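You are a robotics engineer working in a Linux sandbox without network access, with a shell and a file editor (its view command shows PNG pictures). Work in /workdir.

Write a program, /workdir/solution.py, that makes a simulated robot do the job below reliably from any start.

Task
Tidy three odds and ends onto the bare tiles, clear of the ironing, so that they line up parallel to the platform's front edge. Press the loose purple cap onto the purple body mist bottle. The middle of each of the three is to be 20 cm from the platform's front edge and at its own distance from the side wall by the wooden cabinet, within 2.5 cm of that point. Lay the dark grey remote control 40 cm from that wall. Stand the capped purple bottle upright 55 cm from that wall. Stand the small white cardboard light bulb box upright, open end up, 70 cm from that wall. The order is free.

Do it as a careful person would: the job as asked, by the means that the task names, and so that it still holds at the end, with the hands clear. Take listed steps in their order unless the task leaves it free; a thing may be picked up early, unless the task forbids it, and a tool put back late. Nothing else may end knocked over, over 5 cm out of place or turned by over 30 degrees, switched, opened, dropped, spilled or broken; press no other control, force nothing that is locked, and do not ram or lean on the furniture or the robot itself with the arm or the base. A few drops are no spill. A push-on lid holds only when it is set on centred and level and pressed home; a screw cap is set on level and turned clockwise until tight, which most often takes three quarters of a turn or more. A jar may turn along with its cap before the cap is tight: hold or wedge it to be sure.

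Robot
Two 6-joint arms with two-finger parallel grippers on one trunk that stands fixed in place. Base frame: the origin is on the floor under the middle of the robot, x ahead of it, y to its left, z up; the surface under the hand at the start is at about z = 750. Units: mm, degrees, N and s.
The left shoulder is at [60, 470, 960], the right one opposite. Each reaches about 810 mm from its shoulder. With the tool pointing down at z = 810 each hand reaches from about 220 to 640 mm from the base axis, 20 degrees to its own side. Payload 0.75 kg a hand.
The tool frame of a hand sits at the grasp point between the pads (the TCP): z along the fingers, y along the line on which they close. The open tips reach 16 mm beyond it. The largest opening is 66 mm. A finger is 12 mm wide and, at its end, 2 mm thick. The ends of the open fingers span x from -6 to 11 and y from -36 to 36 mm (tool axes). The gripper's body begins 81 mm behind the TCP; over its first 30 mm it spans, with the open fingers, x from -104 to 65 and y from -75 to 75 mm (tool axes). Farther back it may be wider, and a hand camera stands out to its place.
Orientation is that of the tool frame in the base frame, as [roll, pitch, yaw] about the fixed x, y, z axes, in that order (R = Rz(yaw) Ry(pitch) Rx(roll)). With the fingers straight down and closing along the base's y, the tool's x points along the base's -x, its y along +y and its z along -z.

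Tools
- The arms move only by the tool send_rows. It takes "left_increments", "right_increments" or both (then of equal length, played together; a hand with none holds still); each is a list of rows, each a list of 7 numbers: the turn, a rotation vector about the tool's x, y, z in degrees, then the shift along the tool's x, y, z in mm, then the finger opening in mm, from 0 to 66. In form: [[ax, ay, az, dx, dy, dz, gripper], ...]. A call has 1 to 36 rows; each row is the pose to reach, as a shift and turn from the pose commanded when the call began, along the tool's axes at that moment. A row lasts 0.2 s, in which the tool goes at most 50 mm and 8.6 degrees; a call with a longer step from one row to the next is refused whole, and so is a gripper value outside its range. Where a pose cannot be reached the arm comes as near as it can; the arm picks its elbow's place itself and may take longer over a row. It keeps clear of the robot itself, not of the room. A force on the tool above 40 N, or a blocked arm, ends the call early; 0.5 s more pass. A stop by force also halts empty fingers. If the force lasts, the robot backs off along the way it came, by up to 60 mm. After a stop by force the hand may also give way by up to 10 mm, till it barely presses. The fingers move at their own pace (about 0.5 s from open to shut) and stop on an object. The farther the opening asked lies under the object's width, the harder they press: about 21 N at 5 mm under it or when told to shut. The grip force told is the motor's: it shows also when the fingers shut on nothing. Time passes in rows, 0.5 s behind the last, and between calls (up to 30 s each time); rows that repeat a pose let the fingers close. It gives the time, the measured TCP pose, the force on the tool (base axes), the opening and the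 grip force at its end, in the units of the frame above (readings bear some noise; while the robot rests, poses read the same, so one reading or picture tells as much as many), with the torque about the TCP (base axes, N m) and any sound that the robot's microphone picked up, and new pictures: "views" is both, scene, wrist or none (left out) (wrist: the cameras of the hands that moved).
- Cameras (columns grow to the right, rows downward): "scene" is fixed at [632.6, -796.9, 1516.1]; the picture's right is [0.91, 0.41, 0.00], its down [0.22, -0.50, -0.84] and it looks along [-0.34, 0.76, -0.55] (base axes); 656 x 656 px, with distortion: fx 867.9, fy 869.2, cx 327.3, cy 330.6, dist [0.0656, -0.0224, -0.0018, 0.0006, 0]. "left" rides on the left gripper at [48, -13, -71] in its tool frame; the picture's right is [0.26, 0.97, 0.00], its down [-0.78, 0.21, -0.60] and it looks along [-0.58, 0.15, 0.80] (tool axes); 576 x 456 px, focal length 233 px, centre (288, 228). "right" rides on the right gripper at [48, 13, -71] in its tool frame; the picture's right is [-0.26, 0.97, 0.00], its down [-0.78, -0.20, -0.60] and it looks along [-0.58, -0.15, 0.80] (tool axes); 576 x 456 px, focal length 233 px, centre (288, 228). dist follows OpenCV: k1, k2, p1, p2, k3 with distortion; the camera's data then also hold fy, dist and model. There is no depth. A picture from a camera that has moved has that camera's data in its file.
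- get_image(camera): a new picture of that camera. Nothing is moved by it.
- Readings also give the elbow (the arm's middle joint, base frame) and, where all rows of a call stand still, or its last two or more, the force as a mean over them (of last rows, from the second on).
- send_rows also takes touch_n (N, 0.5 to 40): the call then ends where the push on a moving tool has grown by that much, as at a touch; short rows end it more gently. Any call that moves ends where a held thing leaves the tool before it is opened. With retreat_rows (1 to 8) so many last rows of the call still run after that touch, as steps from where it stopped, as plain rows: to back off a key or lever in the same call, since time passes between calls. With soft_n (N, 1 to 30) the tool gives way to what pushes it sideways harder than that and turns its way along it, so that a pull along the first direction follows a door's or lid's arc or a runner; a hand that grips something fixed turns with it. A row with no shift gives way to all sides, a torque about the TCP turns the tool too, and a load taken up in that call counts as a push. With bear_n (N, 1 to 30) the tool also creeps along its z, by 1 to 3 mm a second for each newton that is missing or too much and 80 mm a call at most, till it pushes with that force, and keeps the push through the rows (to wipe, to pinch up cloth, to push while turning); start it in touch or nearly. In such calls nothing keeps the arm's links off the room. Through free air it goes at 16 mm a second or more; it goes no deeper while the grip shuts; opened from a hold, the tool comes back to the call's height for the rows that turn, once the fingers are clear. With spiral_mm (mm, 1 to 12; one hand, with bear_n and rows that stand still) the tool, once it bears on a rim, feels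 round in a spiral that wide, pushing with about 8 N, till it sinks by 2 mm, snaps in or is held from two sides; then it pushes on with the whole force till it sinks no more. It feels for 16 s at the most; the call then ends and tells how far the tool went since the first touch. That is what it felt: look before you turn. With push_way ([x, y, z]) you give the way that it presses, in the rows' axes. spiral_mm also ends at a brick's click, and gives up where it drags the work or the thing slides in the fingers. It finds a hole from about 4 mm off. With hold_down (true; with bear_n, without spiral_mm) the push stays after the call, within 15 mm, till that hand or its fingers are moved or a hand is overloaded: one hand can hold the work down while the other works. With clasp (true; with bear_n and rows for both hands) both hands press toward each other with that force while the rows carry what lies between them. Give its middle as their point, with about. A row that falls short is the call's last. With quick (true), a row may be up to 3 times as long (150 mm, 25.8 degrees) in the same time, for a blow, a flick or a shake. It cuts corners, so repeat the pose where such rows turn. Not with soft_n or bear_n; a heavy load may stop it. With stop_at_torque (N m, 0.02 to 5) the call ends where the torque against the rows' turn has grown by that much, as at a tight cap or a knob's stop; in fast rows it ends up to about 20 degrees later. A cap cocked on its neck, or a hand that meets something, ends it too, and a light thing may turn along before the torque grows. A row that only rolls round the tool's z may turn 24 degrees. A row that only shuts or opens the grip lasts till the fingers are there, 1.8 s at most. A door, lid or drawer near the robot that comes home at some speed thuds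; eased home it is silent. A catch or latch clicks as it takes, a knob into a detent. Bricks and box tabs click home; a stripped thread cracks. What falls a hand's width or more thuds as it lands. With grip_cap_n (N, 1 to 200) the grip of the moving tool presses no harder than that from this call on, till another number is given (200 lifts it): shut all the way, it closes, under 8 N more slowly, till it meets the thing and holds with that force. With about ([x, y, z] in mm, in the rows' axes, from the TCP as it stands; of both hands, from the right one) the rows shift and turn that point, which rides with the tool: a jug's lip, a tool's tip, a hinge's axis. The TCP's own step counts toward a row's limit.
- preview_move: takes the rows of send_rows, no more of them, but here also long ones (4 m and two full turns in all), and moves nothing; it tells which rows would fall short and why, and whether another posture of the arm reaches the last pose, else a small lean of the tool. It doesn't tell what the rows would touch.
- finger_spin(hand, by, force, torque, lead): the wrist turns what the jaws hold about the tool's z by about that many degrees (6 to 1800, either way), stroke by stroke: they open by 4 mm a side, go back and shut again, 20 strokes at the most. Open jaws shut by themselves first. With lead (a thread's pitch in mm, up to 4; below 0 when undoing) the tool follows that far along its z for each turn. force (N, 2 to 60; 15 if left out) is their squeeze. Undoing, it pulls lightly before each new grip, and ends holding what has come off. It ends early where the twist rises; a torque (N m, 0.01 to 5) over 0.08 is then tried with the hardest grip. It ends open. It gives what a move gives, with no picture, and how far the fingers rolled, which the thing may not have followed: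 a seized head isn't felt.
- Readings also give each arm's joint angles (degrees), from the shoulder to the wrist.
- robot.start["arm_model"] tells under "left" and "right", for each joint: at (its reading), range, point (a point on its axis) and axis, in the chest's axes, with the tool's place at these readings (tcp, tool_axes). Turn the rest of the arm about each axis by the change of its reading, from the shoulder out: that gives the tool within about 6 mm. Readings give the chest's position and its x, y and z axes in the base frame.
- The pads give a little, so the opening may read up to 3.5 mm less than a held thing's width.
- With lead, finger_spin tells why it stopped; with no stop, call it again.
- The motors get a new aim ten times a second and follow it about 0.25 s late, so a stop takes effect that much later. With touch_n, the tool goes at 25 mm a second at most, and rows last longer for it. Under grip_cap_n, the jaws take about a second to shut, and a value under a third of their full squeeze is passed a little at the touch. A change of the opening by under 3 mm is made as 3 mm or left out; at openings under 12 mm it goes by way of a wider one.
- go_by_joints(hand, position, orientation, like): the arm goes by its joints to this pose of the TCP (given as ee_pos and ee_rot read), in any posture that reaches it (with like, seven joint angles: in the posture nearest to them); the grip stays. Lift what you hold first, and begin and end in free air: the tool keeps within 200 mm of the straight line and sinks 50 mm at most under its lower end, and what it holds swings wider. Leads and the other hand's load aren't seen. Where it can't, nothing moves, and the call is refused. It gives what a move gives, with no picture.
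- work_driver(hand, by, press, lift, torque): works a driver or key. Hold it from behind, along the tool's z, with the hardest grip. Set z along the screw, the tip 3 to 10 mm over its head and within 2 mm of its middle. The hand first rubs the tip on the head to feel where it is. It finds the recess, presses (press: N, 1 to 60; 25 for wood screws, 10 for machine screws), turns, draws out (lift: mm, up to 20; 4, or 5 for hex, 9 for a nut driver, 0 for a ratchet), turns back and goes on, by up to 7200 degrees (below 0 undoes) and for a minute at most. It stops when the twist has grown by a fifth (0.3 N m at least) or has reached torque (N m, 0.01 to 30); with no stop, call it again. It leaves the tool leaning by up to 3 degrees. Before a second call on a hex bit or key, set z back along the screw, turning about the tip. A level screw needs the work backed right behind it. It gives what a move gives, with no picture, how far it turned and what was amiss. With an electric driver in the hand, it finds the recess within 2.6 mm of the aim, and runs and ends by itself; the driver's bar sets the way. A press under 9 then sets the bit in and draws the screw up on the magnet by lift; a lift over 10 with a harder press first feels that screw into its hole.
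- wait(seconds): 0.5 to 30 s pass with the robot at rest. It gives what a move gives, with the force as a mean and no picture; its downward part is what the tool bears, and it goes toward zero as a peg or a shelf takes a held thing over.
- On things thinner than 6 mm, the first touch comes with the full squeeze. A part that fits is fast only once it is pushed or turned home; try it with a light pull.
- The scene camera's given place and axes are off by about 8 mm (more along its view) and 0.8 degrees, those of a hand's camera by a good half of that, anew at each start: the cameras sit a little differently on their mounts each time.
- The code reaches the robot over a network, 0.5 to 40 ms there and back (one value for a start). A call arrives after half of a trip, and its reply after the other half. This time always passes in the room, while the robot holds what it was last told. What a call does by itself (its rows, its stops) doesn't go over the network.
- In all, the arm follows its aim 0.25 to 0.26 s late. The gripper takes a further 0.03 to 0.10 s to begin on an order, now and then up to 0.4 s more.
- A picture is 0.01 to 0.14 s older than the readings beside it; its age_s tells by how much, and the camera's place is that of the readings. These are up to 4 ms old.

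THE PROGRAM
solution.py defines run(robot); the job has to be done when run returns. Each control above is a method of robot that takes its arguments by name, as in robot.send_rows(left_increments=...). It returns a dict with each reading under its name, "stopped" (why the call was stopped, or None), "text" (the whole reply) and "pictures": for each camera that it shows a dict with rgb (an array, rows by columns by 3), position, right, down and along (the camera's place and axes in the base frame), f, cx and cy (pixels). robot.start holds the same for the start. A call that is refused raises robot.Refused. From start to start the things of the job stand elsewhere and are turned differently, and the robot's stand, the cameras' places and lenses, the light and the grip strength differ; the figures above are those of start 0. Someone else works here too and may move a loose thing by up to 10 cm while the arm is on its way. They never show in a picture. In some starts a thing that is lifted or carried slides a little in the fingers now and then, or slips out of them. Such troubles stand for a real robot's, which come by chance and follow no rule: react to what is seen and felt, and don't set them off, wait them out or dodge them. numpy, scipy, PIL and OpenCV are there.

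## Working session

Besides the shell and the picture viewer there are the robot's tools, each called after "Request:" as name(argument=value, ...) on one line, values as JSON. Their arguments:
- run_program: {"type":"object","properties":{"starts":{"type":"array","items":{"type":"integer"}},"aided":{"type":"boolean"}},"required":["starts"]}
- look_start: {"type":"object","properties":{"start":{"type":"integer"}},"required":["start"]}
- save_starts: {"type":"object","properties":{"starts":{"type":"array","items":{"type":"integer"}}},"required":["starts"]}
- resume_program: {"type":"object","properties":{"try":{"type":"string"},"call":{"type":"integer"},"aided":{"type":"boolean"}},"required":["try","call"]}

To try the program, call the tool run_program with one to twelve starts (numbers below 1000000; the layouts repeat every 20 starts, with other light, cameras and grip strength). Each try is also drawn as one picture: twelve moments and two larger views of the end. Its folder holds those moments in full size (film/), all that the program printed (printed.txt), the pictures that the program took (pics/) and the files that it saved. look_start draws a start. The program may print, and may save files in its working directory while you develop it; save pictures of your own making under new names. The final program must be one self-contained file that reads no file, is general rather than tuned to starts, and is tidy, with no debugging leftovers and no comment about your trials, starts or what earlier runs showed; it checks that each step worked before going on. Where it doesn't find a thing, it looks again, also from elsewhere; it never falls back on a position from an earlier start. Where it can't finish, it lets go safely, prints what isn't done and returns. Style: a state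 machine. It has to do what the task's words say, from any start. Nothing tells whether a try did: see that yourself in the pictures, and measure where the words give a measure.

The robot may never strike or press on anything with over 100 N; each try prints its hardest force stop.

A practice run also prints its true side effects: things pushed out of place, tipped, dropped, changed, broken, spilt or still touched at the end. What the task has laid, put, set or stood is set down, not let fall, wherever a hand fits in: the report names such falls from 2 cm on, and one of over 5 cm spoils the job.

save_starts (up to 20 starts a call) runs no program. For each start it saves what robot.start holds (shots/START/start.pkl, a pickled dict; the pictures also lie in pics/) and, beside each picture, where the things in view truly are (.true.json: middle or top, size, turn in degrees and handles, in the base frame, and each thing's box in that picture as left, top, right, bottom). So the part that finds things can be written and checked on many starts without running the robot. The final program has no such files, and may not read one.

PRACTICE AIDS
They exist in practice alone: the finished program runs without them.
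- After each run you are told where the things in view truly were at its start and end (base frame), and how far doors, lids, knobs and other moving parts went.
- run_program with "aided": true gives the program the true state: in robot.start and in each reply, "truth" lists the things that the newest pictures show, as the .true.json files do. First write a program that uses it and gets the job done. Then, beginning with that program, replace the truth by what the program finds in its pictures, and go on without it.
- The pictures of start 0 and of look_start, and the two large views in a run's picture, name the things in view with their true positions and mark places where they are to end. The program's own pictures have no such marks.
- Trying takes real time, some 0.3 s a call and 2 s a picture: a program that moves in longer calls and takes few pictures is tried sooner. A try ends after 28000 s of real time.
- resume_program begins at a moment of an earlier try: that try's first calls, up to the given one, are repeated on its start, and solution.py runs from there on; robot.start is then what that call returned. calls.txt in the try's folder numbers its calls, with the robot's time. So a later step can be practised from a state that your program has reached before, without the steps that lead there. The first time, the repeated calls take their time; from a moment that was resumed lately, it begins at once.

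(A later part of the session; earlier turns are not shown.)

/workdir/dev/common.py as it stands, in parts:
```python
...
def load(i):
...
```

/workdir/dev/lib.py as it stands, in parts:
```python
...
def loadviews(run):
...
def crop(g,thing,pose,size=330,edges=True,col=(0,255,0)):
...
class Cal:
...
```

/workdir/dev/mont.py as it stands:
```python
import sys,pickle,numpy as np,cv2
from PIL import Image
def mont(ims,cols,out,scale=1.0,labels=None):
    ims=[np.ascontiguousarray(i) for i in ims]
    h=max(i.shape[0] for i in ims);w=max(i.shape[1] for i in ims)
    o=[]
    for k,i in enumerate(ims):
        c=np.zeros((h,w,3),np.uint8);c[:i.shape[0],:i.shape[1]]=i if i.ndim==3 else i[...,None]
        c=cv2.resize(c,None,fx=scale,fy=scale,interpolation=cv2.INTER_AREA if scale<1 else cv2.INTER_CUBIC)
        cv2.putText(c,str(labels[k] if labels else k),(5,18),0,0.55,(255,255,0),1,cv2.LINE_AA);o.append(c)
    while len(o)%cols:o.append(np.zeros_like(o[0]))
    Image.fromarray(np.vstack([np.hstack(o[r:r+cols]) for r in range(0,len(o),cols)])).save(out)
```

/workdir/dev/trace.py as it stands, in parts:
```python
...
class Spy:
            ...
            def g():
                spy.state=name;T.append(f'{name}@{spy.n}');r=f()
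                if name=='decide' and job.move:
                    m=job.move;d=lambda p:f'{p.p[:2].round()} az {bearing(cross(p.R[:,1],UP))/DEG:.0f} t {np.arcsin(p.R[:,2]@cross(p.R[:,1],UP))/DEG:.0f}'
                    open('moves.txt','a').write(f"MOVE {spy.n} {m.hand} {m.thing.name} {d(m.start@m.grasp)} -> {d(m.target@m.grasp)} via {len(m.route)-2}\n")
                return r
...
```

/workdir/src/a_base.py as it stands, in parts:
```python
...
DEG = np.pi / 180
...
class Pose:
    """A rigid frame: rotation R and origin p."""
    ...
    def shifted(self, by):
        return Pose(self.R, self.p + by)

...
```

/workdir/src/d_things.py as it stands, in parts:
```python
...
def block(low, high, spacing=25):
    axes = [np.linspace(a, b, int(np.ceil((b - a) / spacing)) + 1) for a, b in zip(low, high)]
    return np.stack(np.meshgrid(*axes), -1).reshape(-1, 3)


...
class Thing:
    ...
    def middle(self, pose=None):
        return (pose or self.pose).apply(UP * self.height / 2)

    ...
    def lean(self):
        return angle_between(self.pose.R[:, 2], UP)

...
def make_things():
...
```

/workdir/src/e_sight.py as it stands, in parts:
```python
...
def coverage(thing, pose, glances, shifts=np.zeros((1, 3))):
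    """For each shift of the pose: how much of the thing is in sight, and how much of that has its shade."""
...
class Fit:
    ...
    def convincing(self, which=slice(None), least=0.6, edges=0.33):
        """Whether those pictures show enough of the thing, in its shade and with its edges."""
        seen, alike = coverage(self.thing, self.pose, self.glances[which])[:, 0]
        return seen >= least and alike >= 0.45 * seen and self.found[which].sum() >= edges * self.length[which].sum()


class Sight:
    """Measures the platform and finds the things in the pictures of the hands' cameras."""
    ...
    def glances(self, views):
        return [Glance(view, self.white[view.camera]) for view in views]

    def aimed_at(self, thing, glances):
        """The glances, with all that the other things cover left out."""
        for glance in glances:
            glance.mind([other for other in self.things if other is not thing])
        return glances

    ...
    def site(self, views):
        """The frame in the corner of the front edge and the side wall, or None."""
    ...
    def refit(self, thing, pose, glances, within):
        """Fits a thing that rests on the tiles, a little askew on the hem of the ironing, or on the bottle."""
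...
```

```bash
cd /workdir; cat src/e_sight.py
```

```text
# ---------------------------------------------------------------- sight

HOLLOW = -1.45    # the cap's inside is darker than this and its top lighter (logarithm, against the tiles)


def ramp(value, low, high):
    return np.clip((value - low) / (high - low), 0, 1)


def likeness(tint, shade):
    """From 0 to 1, how well colours (logarithms, taken against the tiles') match a shade."""
    light, red, blue = tint.mean(-1), tint[..., 0] - tint[..., 1], tint[..., 2] - tint[..., 1]
    if shade == "purple":
        return ramp(np.minimum(red, 1.5 * blue), 0.01, 0.09)
    if shade == "brown":
        return ramp(light, -0.3, -0.7) * ramp(red - blue, 0.03, 0.12) * ramp(blue, 0.02, -0.02)
    if shade == "grey":
        return ramp(light, -0.45, -0.8) * ramp(np.hypot(red, blue), 0.16, 0.1)
    return ramp(light, -0.9, -0.6) * ramp(np.hypot(red, blue), 0.11, 0.06)


class Glance:
    """A view made ready for finding things: its colours, and what the fingers and other things hide."""

    def __init__(self, view, white):
        self.view, self.white = view, white
        self.soft = cv2.GaussianBlur(view.rgb.astype(np.float32), (0, 0), 0.8)
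        self.fingers = self.cover([view.tool.apply(finger(view.opening, side)) for side in (1, -1)])
        self.mind([])

    def mind(self, others):
        self.others = self.cover([other.pose.apply(part) for other in others if other.pose for part in other.parts])

    def hull(self, points):
        """The corners of a convex set's outline, in space and in the picture."""
        points = points[self.view.pose.local(points)[:, 2] > 10]
        if len(points) < 3:
            return points[:0], np.zeros((0, 2))
        uv = self.view.project(points)
        order = cv2.convexHull(uv.astype(np.float32), returnPoints=False)[:, 0]
        return points[order], uv[order]

    def cover(self, solids, margin=3):
        mask = np.zeros(self.soft.shape[:2], np.uint8)
        for points in solids:
            uv = self.hull(points)[1]
            if len(uv):
                cv2.fillConvexPoly(mask, uv.astype(np.int32), 1)
        return cv2.dilate(mask, np.ones((2 * margin + 1,) * 2, np.uint8)) > 0

    def colours(self, uv):
        return cv2.remap(self.soft, uv.astype(np.float32) - 0.5, None, cv2.INTER_LINEAR, borderMode=cv2.BORDER_REPLICATE)

    def tint(self, colours):
        return np.log(colours + 6) - self.white

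    def shows(self, points):
        """Where points lie in the picture, and whether they are in sight; the fingers hide nothing between them."""
        view = self.view
        uv = view.project(points)
        inside = view.inside(uv, 4)
        column, row = np.moveaxis((uv * inside[..., None]).astype(int), -1, 0)
        between = np.abs(view.tool.local(points)[..., 1]) < view.opening / 2 + 4
        return uv, inside & ~self.others[row, column] & (between | ~self.fingers[row, column])

    def faces(self, mark, pose):
        return mark.facing is None or unit(pose.local(self.view.pose.p) - mark.centre) @ mark.facing > 0.15

    def match(self, points, shade):
        """For rows of points: the share in sight, and the share in sight that has the shade."""
        uv, seen = self.shows(points)
        return np.array([seen.mean(1), (seen * likeness(self.tint(self.colours(uv)), shade)).mean(1)])

    def outline(self, thing, mark, pose):
        """Evenly spread points in sight on a mark's outline, with their pixels, normals and share of the whole."""
        corners, uv = self.hull(pose.apply(mark.points))
        if len(uv) < 3 or not self.faces(mark, pose):
            return None
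        sides = np.roll(uv, -1, 0) - uv
        length = np.linalg.norm(sides, axis=1)
        count = int(np.clip(length.sum() / 2, 4, 100))
        at = (np.arange(count) + 0.5) * length.sum() / count
        side = np.searchsorted(np.cumsum(length), at, side="right")
        share = (at - np.cumsum(length)[side]) / length[side] + 1
        points = corners[side] + share[:, None] * (np.roll(corners, -1, 0) - corners)[side]
        pixels, seen = self.shows(points)
        eye = pose.local(self.view.pose.p)
        for other in thing.marks if mark.facing is None else ():
            if other.facing is None and np.linalg.norm(other.centre - eye) < np.linalg.norm(mark.centre - eye):
                ring = self.hull(pose.apply(other.points))[1]
                inward = unit(np.roll(ring, -1, 0) - ring)[:, ::-1] * [-1, 1]
                seen &= (((pixels[:, None] - ring) * inward).sum(2) < -1).any(1) | (len(ring) == 0)
        normals = unit(sides)[side, ::-1] * [1, -1]
        return (points[seen], pixels[seen], normals[seen], length.sum() / count) if seen.sum() > 3 else None

    def edges(self, uv, normals, mark, blur):
        """For each point, how far along its normal the mark's likeliest edge lies, and how good that is."""
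        reach = int(min(2.5 * blur.max(), 60)) + 5
        steps = np.arange(-reach, reach + 1.0)
        colours = self.colours(uv[:, None] + steps[:, None] * normals[:, None])
        slope = np.linalg.norm(np.gradient(colours, axis=1), axis=2)
        tint = self.tint(colours)
        like, darker = likeness(tint, mark.shade), (tint[:, 6:] - tint[:, :-6]).mean(2)
        if mark.faint:
            fitness = 0.6 * like[:, :-6] * ramp(np.abs(darker), 0.04, 0.25)
        else:
            fitness = np.maximum(like[:, :-6] - like[:, 6:], ramp(darker, 0.1, 0.6) * (0.5 + 0.5 * like[:, :-6]))
        peak = (slope == ndi.maximum_filter1d(slope, 5, axis=1))[:, 3:-3]
        before, at, after = slope[:, 2:-4], slope[:, 3:-3], slope[:, 4:-2]
        offsets = steps[3:-3] + (after - before) / np.maximum(2 * (2 * at - before - after), 1e-6) * peak
        worth = peak * fitness * ramp(at, 0.5, 3) * np.exp(-0.5 * (offsets / blur[:, None]) ** 2)
        best = np.arange(len(uv)), worth.argmax(1)
        return offsets[best], worth[best]


def coverage(thing, pose, glances, shifts=np.zeros((1, 3))):
    """For each shift of the pose: how much of the thing is in sight, and how much of that has its shade."""
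    total = np.zeros((2, len(shifts)))
    for mark in thing.marks:
        weight = 0.2 * mark.area if mark.faint else mark.area
        for glance in glances:
            if glance.faces(mark, pose.shifted(shifts.mean(0))):
                total += weight * glance.match(pose.apply(mark.probes) + shifts[:, None], mark.shade)
    return total / thing.marks[0].area


class Fit:
    """A thing's outlines fitted to the edges in some pictures, from coarse to fine.

    The thing may stray from the pose by about spread: three shifts along the frame's axes, three turns about them.
    """

    def __init__(self, thing, pose, glances, frame, spread):
        self.thing, self.glances, self.pose, self.pivot = thing, glances, pose, frame.p
        self.basis = np.kron(np.eye(2), frame.R) * spread
        strayed = np.zeros(6)
        for slack in [*np.geomspace(max(spread[:3]), 0.5, 7), 0.5]:
            info, pull = self.measure(slack)
            strayed += np.linalg.solve(np.eye(6) + info, pull - strayed)
            moved = frame.nudged(self.basis @ strayed)
            self.pose, self.pivot = moved @ frame.inverse() @ pose, moved.p

    def measure(self, slack):
        """The normal equations of the edges, and for each picture the length of outline in sight and found."""
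        info, pull, self.merit = np.zeros((6, 6)), np.zeros(6), 0
        self.length, self.found = np.zeros((2, len(self.glances)))
        for k, glance in enumerate(self.glances):
            view = glance.view
            for mark in self.thing.marks:
                outline = glance.outline(self.thing, mark, self.pose)
                if outline is None:
                    continue
                points, uv, normals, spacing = outline
                zoom = view.focal[0] / view.pose.local(points)[:, 2]
                blur = np.hypot(1.2, np.hypot(slack, mark.rough) * zoom)
                offsets, worth = glance.edges(uv, normals, mark, blur)
                by_shift = np.c_[normals, -(normals * view.rays(uv)[:, :2]).sum(1)] @ view.pose.R.T * zoom[:, None]
                jac = np.c_[by_shift, cross(points - self.pivot, by_shift)] @ self.basis
                length = spacing / zoom
                weight = worth * length / 5 / blur ** 2
                info += jac.T @ (jac * weight[:, None])
                pull += jac.T @ (offsets * weight)
                self.merit += length @ (worth - (0.08 if mark.faint else 0.25))
                if not mark.faint:
                    self.length[k] += length.sum()
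                    self.found[k] += length @ worth
        return info, pull

    def convincing(self, which=slice(None), least=0.6, edges=0.33):
        """Whether those pictures show enough of the thing, in its shade and with its edges."""
        seen, alike = coverage(self.thing, self.pose, self.glances[which])[:, 0]
        return seen >= least and alike >= 0.45 * seen and self.found[which].sum() >= edges * self.length[which].sum()


class Sight:
    """Measures the platform and finds the things in the pictures of the hands' cameras."""

    def __init__(self, calib, things):
        self.calib, self.things = calib, things
        self.bottle, self.cap = things[:2]
        self.white, self.spots, self.overview = {}, None, []

    def glances(self, views):
        return [Glance(view, self.white[view.camera]) for view in views]

    def aimed_at(self, thing, glances):
        """The glances, with all that the other things cover left out."""
        for glance in glances:
            glance.mind([other for other in self.things if other is not thing])
        return glances

    def balance(self, views):
        """Takes the colour of the tiles as each camera's white."""
        tiles = block((270, -500, FLOOR), (420, 500, FLOOR), 15)[None]
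        for hand in HANDS:
            tints = []
            for glance in [Glance(view, 0) for view in views if view.camera == hand]:
                uv, seen = glance.shows(tiles)
                tints.append(glance.tint(glance.colours(uv))[seen])
            light = np.vstack(tints).mean(1, keepdims=True)
            self.white[hand] = np.median(np.vstack(tints) - light, 0) + np.median(light)

    def brightness(self, glances, xs, ys):
        """How light the floor is in each picture at a mesh of points in grid axes; NaN where it is out of sight."""
        x, y = np.meshgrid(xs, ys, indexing="ij")
        points, maps = self.calib.grid.apply(np.dstack([x, y, 0 * x])), []
        for glance in glances:
            uv, seen = glance.shows(points)
            near = np.linalg.norm(points - glance.view.pose.p, axis=2) < 560
            maps.append(np.where(seen & near, glance.tint(glance.colours(uv)).mean(2), np.nan))
        return np.array(maps)

    def front_edge(self, glances):
        """Where the joints that run toward the robot end, along the grid's x, or None."""
        xs = np.arange(120, 400.0) + self.calib.grid.local(np.zeros(3))[0]
        light = self.brightness(glances, xs, (TILE * np.arange(-3, 3)[:, None] + [-7, -1, 0, 1, 7]).ravel())
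        light = light.reshape(len(glances), len(xs), -1, 5)
        joint = ramp(light[..., [0, 4]].min(3) - light[..., 1:4].min(3), 0.02, 0.12)
        share = np.nansum(joint, (0, 2)) / (np.isfinite(joint).sum((0, 2)) + 1)
        step = ndi.gaussian_filter1d(share, 6, order=1, mode="nearest") * 6 * np.sqrt(2 * np.pi)
        return xs[step.argmax()] if step.max() > 0.3 else None

    def side_wall(self, glances, edge):
        """Where the floor darkens into the foot of the wall on the left, along the grid's y, or None."""
        ys = np.arange(450, 900.0) + self.calib.grid.local(np.zeros(3))[1]
        slopes = np.diff(self.brightness(glances, edge + np.arange(30, 450, 5), ys), axis=2).reshape(-1, len(ys) - 1)
        slopes = [column[np.isfinite(column)] for column in slopes.T]
        light = np.cumsum([0] + [np.median(column) if len(column) > 30 else 0 for column in slopes])
        light = ndi.gaussian_filter1d(ndi.grey_closing(light, 13), 3)
        depth = np.minimum(light[:-80], light[80:]) - light[40:-40]
        middle = depth.argmax() + 40
        return ys[middle - 20 + light[middle - 20:middle + 20].argmin()] if depth.max() > 0.1 else None

    def site(self, views):
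        """The frame in the corner of the front edge and the side wall, or None."""
        self.balance(views)
        glances = self.glances(views)
        edge = self.front_edge(glances)
        wall = None if edge is None else self.side_wall(glances, edge)
        if wall is None:
            return None
        site = self.calib.grid @ Pose(np.eye(3), [edge, wall, 0])
        self.spots = site.apply(block((0, -1250, 0), (480, 0, 0), 8))
        return site

    def refit(self, thing, pose, glances, within):
        """Fits a thing that rests on the tiles, a little askew on the hem of the ironing, or on the bottle."""
        base = self.calib.floor + (SEAT if on_bottle(pose) else 0)
        for slack in (within, min(within, 4)):
            pose = thing.level(pose, base)
            foot = thing.middle(pose) * [1, 1, 0] + UP * base
            spin = 1e-4 if thing.round and abs(pose.R[2, 2]) > 0.7 else 10 * DEG
            fit = Fit(thing, pose, glances, Pose(np.eye(3), foot), [slack, slack, 0.5, 0.7 * DEG, 0.7 * DEG, spin])
            pose = fit.pose
        return fit

    def guesses(self, thing, glances, spots):
        """For each way of resting that is upright or about as likely as the best, the pose that best covers the shade."""
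        mark, likely, tries = thing.marks[0], {}, []
        for rest in thing.rests():
            height = round(rest.apply(mark.centre)[2])
            if height not in likely:
                seen, alike = sum(glance.match(spots[:, None] + UP * height, mark.shade) for glance in glances)
                likely[height] = spots[np.argsort(0.2 * seen - alike)[:150]]
            seen, alike = coverage(thing, rest, glances, likely[height])
            best = (alike - 0.4 * seen).argmax()
            tries.append((alike[best] - 0.4 * seen[best], rest.shifted(likely[height][best])))
        top = max(score for score, _ in tries)
        return [pose for score, pose in tries if pose.R[2, 2] > 0.7 or score >= top - 0.3 * abs(top)]

    def find(self, thing, glances):
        """Fits the best guesses, and goes on to other spots while none of them convinces."""
        spots = self.spots
        for _ in range(3):
            poses = self.guesses(thing, glances, spots)
            if thing is self.cap and self.bottle.pose:
                poses.append(self.bottle.pose.shifted(UP * SEAT))
            fits = [self.refit(thing, pose, glances, 12) for pose in poses]
            fits = [fit for fit in fits if fit.merit > 110 and fit.convincing()]
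            if fits:
                return max(fits, key=lambda fit: fit.merit).pose
            tried = [pose.apply(thing.marks[0].centre)[:2] for pose in poses]
            spots = spots[cKDTree(tried).query(spots[:, :2])[0] > 45]
        return None

    def search(self, things, views):
        """Sets the poses of the things, and gives those that were not found."""
        self.overview = self.glances(views)
        for thing in self.things:
            thing.pose = None
        for thing in things:
            thing.pose = self.find(thing, self.aimed_at(thing, self.overview))
        if self.cap.pose:
            self.turn_cap([])
        return [thing for thing in things if thing.pose is None]

    def turn_cap(self, views):
        """Reverses the cap's pose if the pictures show its hollow, nearly black, at the other end; says if so."""
        cap, evidence = self.cap, 0
        for glance in self.aimed_at(cap, self.overview + self.glances(views)):
            for height, way in ((0, -1), (cap.height, 1)):
                facing = way * unit(cap.pose.local(glance.view.pose.p) - UP * height)[2]
                uv, seen = glance.shows(cap.pose.apply(lathe((height, 6), (height, 13)))[None])
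                if facing > 0.15 and seen.mean() > 0.6:
                    evidence += way * facing * (np.median(glance.tint(glance.colours(uv))[seen].mean(1)) - HOLLOW)
        if evidence < 0:
            cap.pose = cap.pose @ Pose(turn([np.pi, 0, 0]), UP * cap.height)
        return evidence < 0

    def confirm(self, thing, views, within):
        """Measures a resting thing anew in close pictures; the last one must show it near where it was."""
        glances = self.aimed_at(thing, self.glances(views))
        shifts = block((-48, -48, 0), (48, 48, 0), 6)
        seen, alike = coverage(thing, thing.pose, glances, shifts)
        likeliest = thing.pose.shifted(shifts[(alike - 0.4 * seen).argmax()])
        fits = [self.refit(thing, pose, glances, slack)
                for pose, slack in ((thing.pose, 2), (thing.pose, within), (likeliest, within))]
        strays = [np.linalg.norm(thing.middle(fit.pose) - thing.middle()) for fit in fits]
        fit, stray = max(zip(fits, strays), key=lambda pair: pair[0].merit + pair[0].found[-1] - min(4 * pair[1], 50))
        if stray > within or not fit.convincing(slice(-1, None), 0, 0.2):
            raise Setback(f"the {thing.name} is not where it was")
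        thing.pose = fit.pose

    def in_hand(self, thing, view, grasp):
        """The grasp as a picture shows it: a held thing may have slid and swung between the pads."""
        glances = self.aimed_at(thing, self.glances([view]))
        shape = thing.squeezed(view.opening + 1.4)

        def fit(pose, slide, swing):
            return Fit(shape, pose, glances, view.tool, [slide, 0.5, slide, 0.5 * DEG, swing * DEG, 0.5 * DEG])

        pose = view.tool @ grasp.inverse()
        room = pose.apply(thing.shell())[:, 2].min() - self.calib.floor
        kept = fit(pose, 1, 0.5)
        slid = max((fit(pose.shifted(-UP * drop), 5, 6) for drop in np.arange(0, np.clip(room + 5, 1, 30), 7)),
                   key=lambda fit: fit.merit)
        return (slid if slid.merit > kept.merit + 12 else kept).pose.inverse() @ view.tool

    def bare(self, spot, radius):
        """Whether the last search saw nothing but tiles round a spot, where it saw the floor at all."""
        disc = spot + np.vstack([lathe((0, share * radius)) for share in (0.2, 0.45, 0.7, 1)])
        seen, alike = sum(glance.match(disc[:, None], "white") for glance in self.overview)
        return (seen > 0).mean() > 0.6 and (alike < 0.3 * seen).mean() < 0.015
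```

```bash
cd /workdir; cat src/f_plan.py; cat dev/trace.py; cat dev/lib.py dev/lg.py dev/v1.py dev/q10.py; ls runs | tail -14; cat runs/022_start121/printed.txt
```

```text
# ---------------------------------------------------------------- planning

HIGH = 180      # over the tiles, a tool this high passes over everything
LIFT = 25       # a thing is carried this high
FROM_EDGE = 200
FROM_WALL = {"remote": 400, "bottle": 550, "box": 700}


def above(tool):
    return tool.shifted(UP * max(FLOOR + HIGH - tool.p[2], 40))


def viewpoint(tool):
    """A high pose from which the hand's camera sees what the tool is to take."""
    high, back = above(tool), -tool.R[:, 2] * [1, 1, 0]
    return high.shifted(back * min((high.p[2] - tool.p[2]) / max(-tool.R[2, 2], 0.1), 220))


class Move:
    """One pick and place: the thing's frame goes from start by way of the route to the target."""

    def __init__(self, hand, thing, grasp, start, route, target):
        self.hand, self.thing, self.grasp = hand, thing, grasp
        self.start, self.route, self.target = start, route, target
        self.first_grasp, self.onto_bottle, self.passed = grasp, False, []


class Planner:
    """Finds moves that the arms can reach without touching anything else."""

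    def __init__(self, rig, things, site):
        self.rig, self.things, self.site = rig, things, site
        self.bottle, self.cap = things[:2]

    def spot(self, from_edge, from_wall):
        return self.site.apply([from_edge, -from_wall, 0])

    def goal(self, thing):
        return self.spot(FROM_EDGE, FROM_WALL[thing.name])

    def room(self, points, others):
        """The least distance of points from other things, the wall and the robot's own table."""
        table = np.maximum(points[:, 0] - 170, points[:, 2] - 845).min()
        return min([table, -self.site.local(points)[:, 1].max()] + [thing.gap(points) for thing in others])

    def strain(self, hand, tool):
        """How awkward a pose is for the arm; it grows toward a stretched elbow and a straight wrist."""
        chain = self.rig.arms[hand].chain
        q = chain.posture(tool)
        if q is None or np.minimum(q - chain.limits[:, 0], chain.limits[:, 1] - q).min() < 5 * DEG:
            return np.inf
        elbow, roll, bend, spin = q[2:] / DEG
        if elbow < 30 or bend < 18:
            return np.inf
        return max(0, 55 - elbow) / 15 + max(0, 36 - bend) / 8 + (roll / 100) ** 2 + (spin / 80) ** 2

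    def stances(self, hand, thing, frames, grasp, others):
        """The best frames of the thing for the hand to come down on with this grasp, and their costs."""
        found = []
        for frame, cost in frames:
            tool = frame @ grasp
            if tool.R[2, 2] > -0.15 or abs(tool.R[2, 1]) > 0.15 or self.strain(hand, tool) == np.inf:
                continue
            poses = [tool, tool.shifted(UP * 35), above(tool), viewpoint(tool)]
            strain, body = max(self.strain(hand, pose) for pose in poses), tool.apply(BODY)
            if strain == np.inf or body[:, 2].min() < FLOOR + 3 or thing.gap(body, frame) < 3:
                continue
            room = min(self.room(pose.apply(GRIPPER), others) for pose in poses)
            if room > 6:
                tilt = np.arcsin(-tool.R[2, 0]) / DEG
                askew = tool.R[:, 1] @ heading(bearing(tool.p - self.rig.arms[hand].chain.shoulder))
                found.append((cost + strain + max(0, 30 - room) / 10 + ((tilt - 15) / 25) ** 2 + askew ** 2, frame))
        return sorted(found, key=lambda item: item[0])[:3]

    def passable(self, hand, thing, grasp, frames, others):
        shell = thing.shell()[::3]
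        for a, b in zip(frames, frames[1:]):
            a, b = a @ grasp, b @ grasp
            twist = a.twist_to(b)
            for share in np.linspace(0, 1, 2 + int(np.linalg.norm(twist[:3]) / 15 + np.linalg.norm(twist[3:]) / (8 * DEG))):
                tool = a.nudged(twist * share)
                load = (tool @ grasp.inverse()).apply(shell)
                if (self.room(load, others) < 10 or self.room(tool.apply(GRIPPER), others) < 6
                        or self.strain(hand, tool) == np.inf):
                    return False
        return True

    def route(self, hand, thing, grasp, start, target, others, lift):
        """The thing's frames along a level way from over its start to over its target, or None."""
        ends = [start @ grasp, target @ grasp]
        height = max(end.p[2] for end in ends) + lift
        first, last = (end.shifted(UP * (height - end.p[2])) for end in ends)
        twist = first.twist_to(last)
        side = cross(UP, unit(twist[:3]))
        detours = [[]] + [[first.nudged(twist * share).shifted(side * wide * sign)]
                          for wide in (35, 70, 110) for share in (0.5, 0.15, 0.85) for sign in (1, -1)]
        for detour in detours:
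            frames = [tool @ grasp.inverse() for tool in [first, *detour, last]]
            if self.passable(hand, thing, grasp, frames, others):
                return frames
        return None

    def carry(self, thing, targets, onto=None):
        """The easiest move that takes the thing to one of the target frames, or None."""
        others = [other for other in self.things if other is not thing and other.pose]
        beyond = [other for other in others if other is not onto]
        around = beyond if on_bottle(thing.pose) else others
        starts = [(frame, 0) for frame in thing.frames(thing.pose)]
        point = UP * (thing.grip_height if thing.lean() < 135 * DEG else thing.height - thing.grip_height)
        options = []
        for hand in HANDS:
            for pitch in np.arange(-180, 180, 7.5) * DEG:
                grasp = Pose(attitude(0, pitch), point)
                picks = self.stances(hand, thing, starts, grasp, around)
                places = self.stances(hand, thing, targets, grasp, beyond) if picks else []
                blind = max(0, 15 - pitch / DEG) / 10 if onto else 0
                options += [(a + b + blind + np.linalg.norm(start.twist_to(target)[3:]) / 4, hand, grasp, start, target)
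                            for a, start in picks for b, target in places]
        for _, hand, grasp, start, target in sorted(options, key=lambda option: option[0])[:15]:
            route = self.route(hand, thing, grasp, start, target, beyond, 50 if onto else LIFT)
            if route:
                move = Move(hand, thing, grasp, start, route, target)
                move.onto_bottle = onto is not None
                return move
        return None

    def standing(self, thing, spot, square=False):
        """The thing's frames when it stands at a spot, with costs that favour sides parallel to the edge."""
        angles = (90, 270) if square and thing.turns == 2 else range(0, 360, 15)
        return [(Pose(self.site.R @ turn(UP * angle * DEG), spot), 4 * (square and thing.turns == 4 and angle % 90 > 0))
                for angle in angles]

    def lying(self, thing, spot):
        """The thing's frames when it lies on its side at a spot."""
        tipped = [turn(UP * angle * DEG) @ turn([0, way * np.pi / 2, 0]) for angle in range(0, 360, 15) for way in (1, -1)]
        return [(thing.level(Pose(R, spot - R[:, 2] * thing.height / 2), spot[2]), 0) for R in tipped]

    def direct(self, thing):
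        """The move that finishes a thing: the cap goes onto the bottle, all else to its goal."""
        if thing is not self.cap:
            return self.carry(thing, self.standing(thing, self.goal(thing), square=True))
        if self.bottle.pose is None or self.bottle.lean() > 20 * DEG:
            return None
        return self.carry(thing, self.standing(thing, self.bottle.pose.apply(UP * SEAT)), onto=self.bottle)

    def would_help(self, helper, pose, thing):
        kept, helper.pose = helper.pose, pose
        helps = self.direct(thing) is not None
        helper.pose = kept
        return helps

    def roundabout(self, thing, helpers, bare):
        """A move that makes the direct one possible: of something in the way, or of the thing to a handier spot."""
        spots = [self.spot(a, b) for a in range(70, 270, 45) for b in range(200, 1050, 50)]
        involved = (thing, self.bottle) if thing is self.cap else (thing,)
        for helper in helpers:
            if helper not in involved and not self.would_help(helper, None, thing):
                continue
            others = [other for other in self.things if other is not helper and other.pose]
            radius = np.linalg.norm(helper.half)
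            free = [spot for spot in spots if bare(spot, radius + 15) and self.room(spot[None] + UP * 10, others) > radius + 35]
            towards = helper.middle() if helper is not thing else self.spot(160, 680)
            free.sort(key=lambda spot: np.linalg.norm(spot - towards))
            if helper is not thing and helper is not self.cap:
                move = self.direct(helper)
                if move and self.would_help(helper, move.target, thing):
                    return move
            for spot in free[:14]:
                rest = self.lying if helper is self.cap and helper.lean() > 45 * DEG else self.standing
                move = self.carry(helper, rest(helper, spot))
                if move and self.would_help(helper, move.target, thing):
                    return move
        return None

import pickle,time as _time
np.set_printoptions(precision=1,suppress=True,linewidth=170)
class Spy:
    def __init__(s,robot): s.r=robot;s.start=robot.start;s.Refused=robot.Refused;s.truth={};s.n=0;s.log=[];s.state='';s.note(robot.start)
    def note(s,r):
        s.fresh=[]
        for t in r.get('truth',[]) or []: s.truth[t['name'].split()[-1]]=t;s.fresh.append(t['name'].split()[-1])
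    def __getattr__(s,k):
        def f(**kw):
            r=getattr(s.r,k)(**kw);s.n+=1;s.note(r)
            extra=[l[:110] for l in r['text'].split('\n') if not l.startswith(('left','right','chest','clock','taken','stops so far','stopped'))]
            extra=[l for l in extra if l!='heard: snap']
            if extra: print('   #',s.n,extra)
            s.log.append((k,kw,{a:b for a,b in r.items() if a!='pictures'},s.state))
            return r
        return f
def truth_frame(spy,rig):
    off=np.array(spy.truth['platform']['top'])-[770,-70,750];g=rig.calib.grid
    node=np.array([400,200,750.])+off
    k=np.round((node-g.p)/400)*[400,400,0]
    return Pose(g.R,g.apply(k)-g.R@node),off
def run(robot):
    global SPY
    SPY=spy=Spy(robot);job=Job(spy);rig=job.rig;fr=[];t0=_time.process_time();T=[]
    for v in rig.calib.views: v.truth=dict(spy.truth);v.tag='start'
    take=rig.take
    def take2(*h):
        out=[]
        for a in h:
            v,=take(a);v.truth=dict(spy.truth);v.fresh=spy.fresh;v.tag=spy.state;v.call=spy.n;out.append(v)
            v.job=dict(thing=job.move and job.move.thing.name,holding=bool(job.move and job.in_fingers()),capped=job.capped,grasp=job.move and (job.move.grasp.R,job.move.grasp.p),poses={t.name:t.pose and (t.pose.R,t.pose.p) for t in job.things})
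        return out
    rig.take=take2
    for h,arm in rig.arms.items():
        def wrapf(arm=arm,f=arm.learn_friction):
            fr.append((arm.hand,arm.q.copy(),arm.q_command.copy(),arm.moved.copy(),arm.band(arm.q),arm.bias.copy(),arm.stiction.copy()));f()
        arm.learn_friction=wrapf
    for name in 'survey look decide approach grip carry set_down press put_back let_go finish report'.split():
        def mk(name,f):
            def g():
                spy.state=name;T.append(f'{name}@{spy.n}');r=f()
                if name=='decide' and job.move:
                    m=job.move;d=lambda p:f'{p.p[:2].round()} az {bearing(cross(p.R[:,1],UP))/DEG:.0f} t {np.arcsin(p.R[:,2]@cross(p.R[:,1],UP))/DEG:.0f}'
                    open('moves.txt','a').write(f"MOVE {spy.n} {m.hand} {m.thing.name} {d(m.start@m.grasp)} -> {d(m.target@m.grasp)} via {len(m.route)-2}\n")
                return r
            g.__name__=name;return g
        setattr(job,name,mk(name,getattr(job,name)))
    try: job.run()
    finally:
        pass
        pickle.dump(spy.log,open('log.pkl','wb'));pickle.dump(fr,open('fr.pkl','wb'));open('states.txt','w').write(' '.join(T))
        out=[]
        for v in rig.calib.views:
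            out.append(dict(camera=v.camera,png=cv2.imencode('.png',v.rgb)[1],focal=v.focal,centre=v.centre,q=v.q,drift=v.drift,opening=v.opening,given=(v.given.R,v.given.p),pose=(v.pose.R,v.pose.p),tool=v.tool and (v.tool.R,v.tool.p),
               **{k:getattr(v,k,None) for k in('truth','fresh','tag','call','job')}))
        pickle.dump(({k:v for k,v in spy.start.items() if k!='pictures'},rig.calib.x,out),open('views.pkl','wb'))
import pickle,sys,numpy as np,cv2,glob,os,time
src=''.join(open(f).read() for f in sorted(glob.glob('/workdir/src/*.py')))
exec(compile(src,'solution','exec'),globals())
from mont import mont
np.set_printoptions(precision=1,suppress=True,linewidth=170)
def loadviews(run):
    st,x,V=pickle.load(open(f'/workdir/runs/{run}/views.pkl','rb'))
    out=[]
    for d in V:
        v=View.__new__(View)
        v.__dict__.update(d)
        if 'png' in d: v.rgb=cv2.imdecode(d['png'],1)
        v.given=Pose(*d['given']);v.pose=Pose(*d['pose']);v.tool=d['tool'] and Pose(*d['tool']);v.slack=np.zeros(6)
        out.append(v)
    return st,x,out
def relines(v):
    lines=dark_lines(v.rgb)
    v.line_rays=v.rays(np.array([e for e,_ in lines]).reshape(-1,2,2));v.line_sizes=np.array([s for _,s in lines],float);v.lines_used=0
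G=lambda im:(255*(im/255.)**0.7).astype(np.uint8)
def poly(im,uv,col,closed=True,s=1):
    uv=np.asarray(uv)
    if (np.abs(uv)>5000).any(): return
    cv2.polylines(im,[np.round((uv*s-0.5)*16).astype(np.int32)],closed,col,1,cv2.LINE_AA,4)
def seg3(im,v,a,b,col,s=1):
    P=np.linspace(a,b,60);uv=v.project(P);ok=(np.abs(uv)<3000).all(1)
    if ok.sum()>1: poly(im,uv[ok],col,False,s)
def tbox(im,v,t,shift,col=(255,0,0),s=1):
    c=np.array(t['centre'])+shift;h=np.array(t['size'])/2;R=turn(UP*t['yaw']*DEG)
    K=np.array([[x,y,z] for x in(-1,1) for y in(-1,1) for z in(-1,1)])
    for i in range(8):
        for j in range(i):
            if np.abs(K[i]-K[j]).sum()==2: seg3(im,v,c+R@(K[i]*h),c+R@(K[j]*h),col,s)
def gridlines(im,v,x,col=(0,200,0),s=1):
    g=Pose(turn(UP*x[2]),x[[0,1,3]])
    for k in range(-2,3):
        seg3(im,v,g.apply([k*400,-1000,0]),g.apply([k*400,1000,0]),col,s);seg3(im,v,g.apply([-600,k*400,0]),g.apply([900,k*400,0]),col,s)
KEY={'bottle':'bottle','cap':'cap','box':'box','remote':'control'}
def tframe(x,truth):
    off=np.array(truth['platform']['top'])-[770,-70,750];g=Pose(turn(UP*x[2]),x[[0,1,3]])
    node=np.array([400,200,750.])+off;k=np.round((node-g.p)/400)*[400,400,0]
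    return Pose(g.R,g.apply(k)-g.R@node),off
def tpose(x,v,name):
    t=v.truth[KEY[name]];W=tframe(x,v.truth)[0];h={'bottle':136,'cap':32,'box':118,'remote':17}[name]
    return Pose(W.R@turn(UP*(t['yaw']+(90 if name=='remote' else 0))*DEG),W.apply(t['centre'])-UP*h/2)
RUNS=sorted(p.split('/')[-2] for p in glob.glob('/workdir/runs/0*/views.pkl'))
def whites(V):
    P=block((270,-500,750),(420,500,750),15);out={}
    for cam in HANDS:
        C=[]
        for v in V[:14]:
            if v.camera==cam:
                g=Glance(v,0);uv,ok=g.shows(P[None]);C.append(g.tint(g.colours(uv))[ok])
        C=np.vstack(C);out[cam]=np.median(C-C.mean(1,keepdims=True),0)+np.median(C.mean(1))
    return out
def crop(g,thing,pose,size=330,edges=True,col=(0,255,0)):
    v=g.view;uv=v.project(pose.apply(thing.shell()));uv=np.clip(uv[uv[:,0]>-9000],0,[576,456]);lo,hi=uv.min(0),uv.max(0);c=(lo+hi)/2;h=max(hi-lo)/2*1.15+6;s=size/2/h
    M=np.array([[s,0,(h-c[0]+.5)*s-.5],[0,s,(h-c[1]+.5)*s-.5]]);im=cv2.warpAffine(G(v.rgb),M,(size,size),flags=cv2.INTER_CUBIC)
    for m in thing.marks:
        o=g.outline(thing,m,pose)
        if o is None: continue
        P,p,n,_=o;off,w=g.edges(p,n,m,np.hypot(1.2,0.5*233/v.pose.local(P)[:,2]))
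        for a,ww in zip(p,w): cv2.circle(im,tuple(np.round(((a-c+h)*s-.5)*16).astype(int).tolist()),12,col if ww>.3 else (255,0,0),-1,cv2.LINE_AA,4)
    return im
def restfit(t,p,gl,w=5,yaw=8):
    return fit_outline(t,p,gl,p,Pose(np.eye(3),t.middle(p)),np.array([w,w,1e-3,1e-5,1e-5,1e-5 if t.round else yaw*DEG]))
class Cal:
    def __init__(s,x): s.floor=x[3];s.grid=Pose(turn(UP*x[2]),x[[0,1,3]])
def cap_on(b,c):
    b.marks=b.marks[:2]+[Mark(c.marks[0].points+UP*SEAT,'purple')];b.height=SEAT+32
def tours(V):
    out=[V[8:14]];cur=[]
    for v in V[14:]:
        if v.tag=='look':
            cur.append(v)
            if len(cur)==6: out.append(cur);cur=[]
    return out
def truth_of(tour):
    T=dict(tour[-1].truth);return T
_conv=Fit.convincing
def _conv2(self,which=slice(None),least=0.6,edges=0.33):
    seen,alike=coverage(self.thing,self.pose,self.glances[which])[:,0];self.last=seen,alike,self.length[which].sum(),self.found[which].sum();FITS.append(self)
    return _conv(self,which,least,edges)
FITS=[];Fit.convincing=_conv2
import pickle,sys,numpy as np
np.set_printoptions(precision=1,suppress=True,linewidth=170)
L=pickle.load(open(f'../runs/{sys.argv[1]}/log.pkl','rb'));a,b=int(sys.argv[2]),int(sys.argv[3]);last={}
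for n,(k,kw,r,stt) in enumerate(L,1):
    s=''
    for t in r.get('truth',[]):
        nm=t['name'].split()[-1]
        if 'centre' in t and nm!='trousers':
            key=(tuple(t['centre']),t.get('yaw'),t.get('tilt'))
            if nm in last and last[nm]!=key: s+=f' {nm}{key}'
            last[nm]=key
    if a<=n<=b:
        if k=='send_rows':
            h='left' if 'left_increments' in kw else 'right'
            print(n,stt[:5],h[0],len(kw[h+'_increments']),np.array(r[h+'_ee_pos']),np.array(r[h+'_force']),r[h+'_grip_width'],(r['stopped'] or '')[:50],s)
        elif s: print(n,k,s)
from lib import *
run=sys.argv[1]
st,x,V=loadviews(run)
print(' '.join(f"{i}{v.camera[0]}:{v.tag[:4]}{'' if not v.job or not v.job['thing'] else '/'+v.job['thing'][:3]}" for i,v in enumerate(V)))
idx=[int(a) for a in sys.argv[2:]]
mont([G(V[i].rgb) for i in idx],3,'../tmp/a.png',1.0,[str(i) for i in idx])
from lib import *
from multiprocessing import Pool
def one(run):
    rng=np.random.default_rng(1);R=[];M=[];st,x,V=loadviews(run);T=make_things();s=Sight(Cal(x),T);s.site(V[:14]);capped=False;views=[];N={t.name:t for t in T}
    for i,v in enumerate(V):
        if v.tag not in('approach','press'): views=[];continue
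        if v.tag=='press' and len(views)==2: views=[]
        if v.job['capped'] and not capped: capped=True;cap_on(T[0],T[1])
        t=N[v.job['thing']] if v.tag=='approach' else T[0]
        for o in T:
            if o is not t or not views: o.pose=v.job['poses'][o.name] and Pose(*v.job['poses'][o.name])
        if v.tag=='press': T[1].pose=v.tool@Pose(*v.job['grasp']).inverse()
        if v.truth[KEY[t.name]]['tilt']>45: continue
        p0=tpose(x,v,t.name);h={'bottle':68,'box':59}.get(t.name,t.height/2)
        moved=np.linalg.norm(t.pose.p-p0.p)>15
        if not views: t.pose=t.pose.nudged(np.r_[rng.normal(0,1.5,2),0,0,0,rng.normal(0,2*DEG)])
        views.append(v);within=(15,6)[len(views)-1] if v.tag=='press' else (15,8,6)[len(views)-1];keep=t.pose
        for _ in range(4):
            d=heading(rng.uniform(0,7))*rng.uniform(25,100);t.pose=keep.shifted(d)
            if len(views)==1 and not moved and _<2:
                try: s.confirm(t,views,within);print('MISSED',run[9:],i,t.name,d,np.array(FITS[-1].last),t.pose.p-p0.p)
                except Setback: pass
        t.pose=keep
        try: s.confirm(t,views,within);ok=True
        except Setback: ok=False
        se,al,ln,fo=FITS[-1].last;del FITS[:-1]
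        if ok==moved: print('WRONG',run[9:],i,t.name,len(views),moved,np.array([se,al/max(se,.01),ln,fo/max(ln,1)]).round(2).tolist(),flush=True)
        if ok:
            e=t.pose.apply(UP*h)-p0.apply(UP*h) if v.tag!='press' else t.pose.apply(UP*SEAT)-p0.apply(UP*SEAT);dy=0 if t.round else wrap(bearing(t.pose.R[:,0])-bearing(p0.R[:,0]),2*np.pi/t.turns)/DEG
            ac=v.tool.R[:,1];R.append((f'{t.name} {v.tag} {len(views)}',[cross(ac,UP)@e,ac@e,e[2],dy,t.lean()/DEG,se,al/max(se,.01),fo/max(ln,1)]))
    return R
if __name__=='__main__':
    cv2.setNumThreads(1)
    R=sum(Pool(2).map(one,[r for r in RUNS if r[:3] in sys.argv[1:]],1),[]);np.set_printoptions(precision=2)
    for n in sorted({k for k,r in R}):
        a=np.array([r for k,r in R if k==n]);print(f'{n:18s}',len(a),'mean',a.mean(0)[:5],'sd',a.std(0)[:4],'max',np.abs(a).max(0)[:5],'min',a.min(0)[5:])
021_start213
021_start215
022_start112
022_start113
022_start114
022_start115
022_start116
022_start117
022_start118
022_start119
022_start120
022_start121
022_start122
022_start123
approach: the bottle is not where it was
approach: the bottle is not where it was
grip: the bottle is not in the fingers
grip: the bottle has slid in the fingers
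carry: stopped in row 5 (left hand): the held thing left the tool; the commanded pose is now the measured one
All done.
```

```bash
cd /workdir/dev; export OMP_NUM_THREADS=1; cat ../runs/022_start121/states.txt; echo; cat ../runs/022_start121/moves.txt; python v1.py 022_start121 14 15 16 17 18 19
```

```text
survey@0 decide@20 approach@20 let_go@36 look@41 decide@50 approach@50 let_go@66 look@71 decide@80 approach@80 grip@96 let_go@99 look@104 decide@113 approach@113 grip@130 put_back@134 let_go@140 look@145 decide@154 approach@154 grip@169 carry@173 set_down@177 let_go@183 look@188 decide@197 approach@197 grip@208 carry@212 press@218 let_go@227 look@232 decide@241 approach@241 grip@266 carry@270 set_down@276 let_go@282 look@287 decide@296 approach@296 grip@305 carry@309 let_go@310 look@315 decide@324 approach@324 grip@334 carry@338 set_down@344 let_go@350 look@355 decide@364 finish@364 report@365
MOVE 20 left bottle [475.  31.] az -45 t 17 -> [404. 131.] az -45 t 15 via 0
MOVE 50 left bottle [475.  31.] az -45 t 17 -> [404. 131.] az -45 t 15 via 0
MOVE 80 left bottle [475.  31.] az -45 t 17 -> [404. 131.] az -45 t 15 via 0
MOVE 113 left bottle [471.  32.] az -45 t 18 -> [404. 131.] az -45 t 15 via 0
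MOVE 154 left bottle [468.  31.] az -45 t 17 -> [404. 131.] az -45 t 15 via 0
MOVE 197 left cap [317. -51.] az -90 t 22 -> [399. 133.] az -45 t 22 via 0
MOVE 241 right box [ 281. -169.] az 103 t 16 -> [404. -19.] az 90 t 15 via 0
MOVE 296 left remote [310. 483.] az 20 t -0 -> [405. 281.] az -90 t 0 via 0
MOVE 324 left remote [312. 475.] az 19 t -0 -> [405. 281.] az -90 t 0 via 0
0l:star 1r:star 2l:surv 3r:surv 4l:surv 5r:surv 6l:surv 7r:surv 8l:surv 9r:surv 10l:surv 11r:surv 12l:surv 13r:surv 14l:appr/bot 15l:appr/bot 16l:appr/bot 17l:look 18r:look 19l:look 20r:look 21l:look 22r:look 23l:appr/bot 24l:appr/bot 25l:appr/bot 26l:look 27r:look 28l:look 29r:look 30l:look 31r:look 32l:appr/bot 33l:appr/bot 34l:appr/bot 35l:grip/bot 36l:look 37r:look 38l:look 39r:look 40l:look 41r:look 42l:appr/bot 43l:appr/bot 44l:appr/bot 45l:grip/bot 46l:grip/bot 47l:put_/bot 48l:put_/bot 49l:look 50r:look 51l:look 52r:look 53l:look 54r:look 55l:appr/bot 56l:appr/bot 57l:appr/bot 58l:grip/bot 59l:grip/bot 60l:carr/bot 61l:carr/bot 62l:set_/bot 63l:look 64r:look 65l:look 66r:look 67l:look 68r:look 69l:appr/cap 70l:appr/cap 71l:appr/cap 72l:grip/cap 73l:grip/cap 74l:carr/cap 75l:carr/cap 76l:carr/cap 77l:pres/cap 78l:pres/cap 79l:look 80r:look 81l:look 82r:look 83l:look 84r:look 85r:appr/box 86r:appr/box 87r:appr/box 88r:grip/box 89r:grip/box 90r:carr/box 91r:carr/box 92r:carr/box 93r:set_/box 94l:look 95r:look 96l:look 97r:look 98l:look 99r:look 100l:appr/rem 101l:appr/rem 102l:appr/rem 103l:grip/rem 104l:grip/rem 105l:look 106r:look 107l:look 108r:look 109l:look 110r:look 111l:appr/rem 112l:appr/rem 113l:appr/rem 114l:grip/rem 115l:grip/rem 116l:carr/rem 117l:carr/rem 118l:carr/rem 119l:set_/rem 120l:look 121r:look 122l:look 123r:look 124l:look 125r:look
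```

```bash
cd /workdir/dev; export OMP_NUM_THREADS=1; cat > t1.py <<'E'
from lib import *
run=sys.argv[1];groups=[[int(a) for a in g.split(',')] for g in sys.argv[2:]]
st,x,V=loadviews(run);T=make_things();s=Sight(Cal(x),T);s.site(V[:14]);N={t.name:t for t in T};ims=[];lab=[]
for grp in groups:
    views=[]
    for k,i in enumerate(grp):
        v=V[i];t=N[v.job['thing']]
        for o in T: o.pose=v.job['poses'][o.name] and Pose(*v.job['poses'][o.name])
        views.append(v);within=(15,8,6)[k]
        gl=s.aimed_at(t,s.glances(views))
        shifts = block((-48, -48, 0), (48, 48, 0), 6)
        seen, alike = coverage(t, t.pose, gl, shifts)
        likeliest = t.pose.shifted(shifts[(alike - 0.4 * seen).argmax()])
        print(i,'prior',t.middle(),'lean',round(t.lean()/DEG,1),t.pose.R[:,2]*100)
        ims.append(crop(gl[-1],t,t.pose));lab.append(f'{i} prior')
        for pose,slack in ((t.pose, 2), (t.pose, within), (likeliest, within)):
            f=s.refit(t,pose,gl,slack);c=f.convincing(slice(-1,None),0,0.2)
            print('   ',t.middle(f.pose),f.pose.R[:,2]*100,'stray %.1f merit %.0f'%(np.linalg.norm(t.middle(f.pose)-t.middle()),f.merit),f.found,f.length,c,np.round(f.last,2).tolist())
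            ims.append(crop(gl[-1],t,f.pose));lab.append(f'{i}')
mont(ims,4,'../tmp/a.png',1.0,lab)
E
python t1.py 022_start121 14,15,16; python - <<'E'
import pickle
st,x,V=pickle.load(open('/workdir/runs/022_start121/views.pkl','rb'))
print(x[:4])
E
ls ../runs/022_start121 ../runs/022_start121/film
```

```text
14 prior [475.8  30.8 818. ] lean 3.1 [-5.3  0.8 99.9]
    [472.6  26.7 818.2] [ -0.8  -0.3 100. ] stray 5.2 merit 61 [146.] [340.3] True [1.47, 1.19, 340.29, 145.99]
    [472.5  26.7 818.2] [ -0.7  -0.2 100. ] stray 5.2 merit 61 [146.5] [340.3] True [1.47, 1.19, 340.32, 146.47]
    [472.6  26.7 818.1] [ -0.9  -0.2 100. ] stray 5.2 merit 60 [145.5] [340.2] True [1.47, 1.19, 340.22, 145.53]
15 prior [472.7  30.1 817.5] lean 0.4 [ -0.7  -0.  100. ]
    [473.   27.5 818.2] [ -1.6  -0.6 100. ] stray 2.8 merit 109 [135.3 139.3] [337.9 323.4] True [1.47, 1.11, 323.42, 139.32]
    [473.3  27.5 818.2] [ -2.   -0.8 100. ] stray 2.8 merit 115 [139. 141.] [337.7 323.2] True [1.47, 1.11, 323.18, 140.98]
    [473.3  27.5 818.2] [ -2.   -0.8 100. ] stray 2.8 merit 114 [139.1 140.6] [337.7 323.2] True [1.47, 1.11, 323.16, 140.64]
16 prior [473.4  30.2 817.3] lean 1.0 [ -1.7  -0.7 100. ]
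    [473.3  28.  818.7] [ -2.   -0.8 100. ] stray 2.6 merit 85 [122.9 148.6  66.1] [337.7 323.2 350.5] False [1.47, 1.08, 350.51, 66.1]
    [473.6  28.  818.6] [ -2.6  -0.9 100. ] stray 2.6 merit 91 [127.2 149.5  66.6] [337.4 322.8 350.4] False [1.47, 1.09, 350.43, 66.58]
    [473.8  28.  818.6] [ -2.9  -1.  100. ] stray 2.6 merit 93 [129.9 148.2  66.7] [337.3 320.8 350.4] False [1.47, 1.1, 350.4, 66.72]
[-2.64755375e+00  1.99148451e+02 -8.83869395e-03  7.50245127e+02]
../runs/022_start121:
calls.txt
film
film.png
fr.pkl
log.pkl
moves.txt
pics
printed.txt
solution.py
states.txt
views.pkl

../runs/022_start121/film:
00_0s.png
01_26s.png
02_52s.png
03_85s.png
04_111s.png
05_141s.png
06_192s.png
07_227s.png
08_285s.png
09_358s.png
10_423s.png
11_518s.png
```

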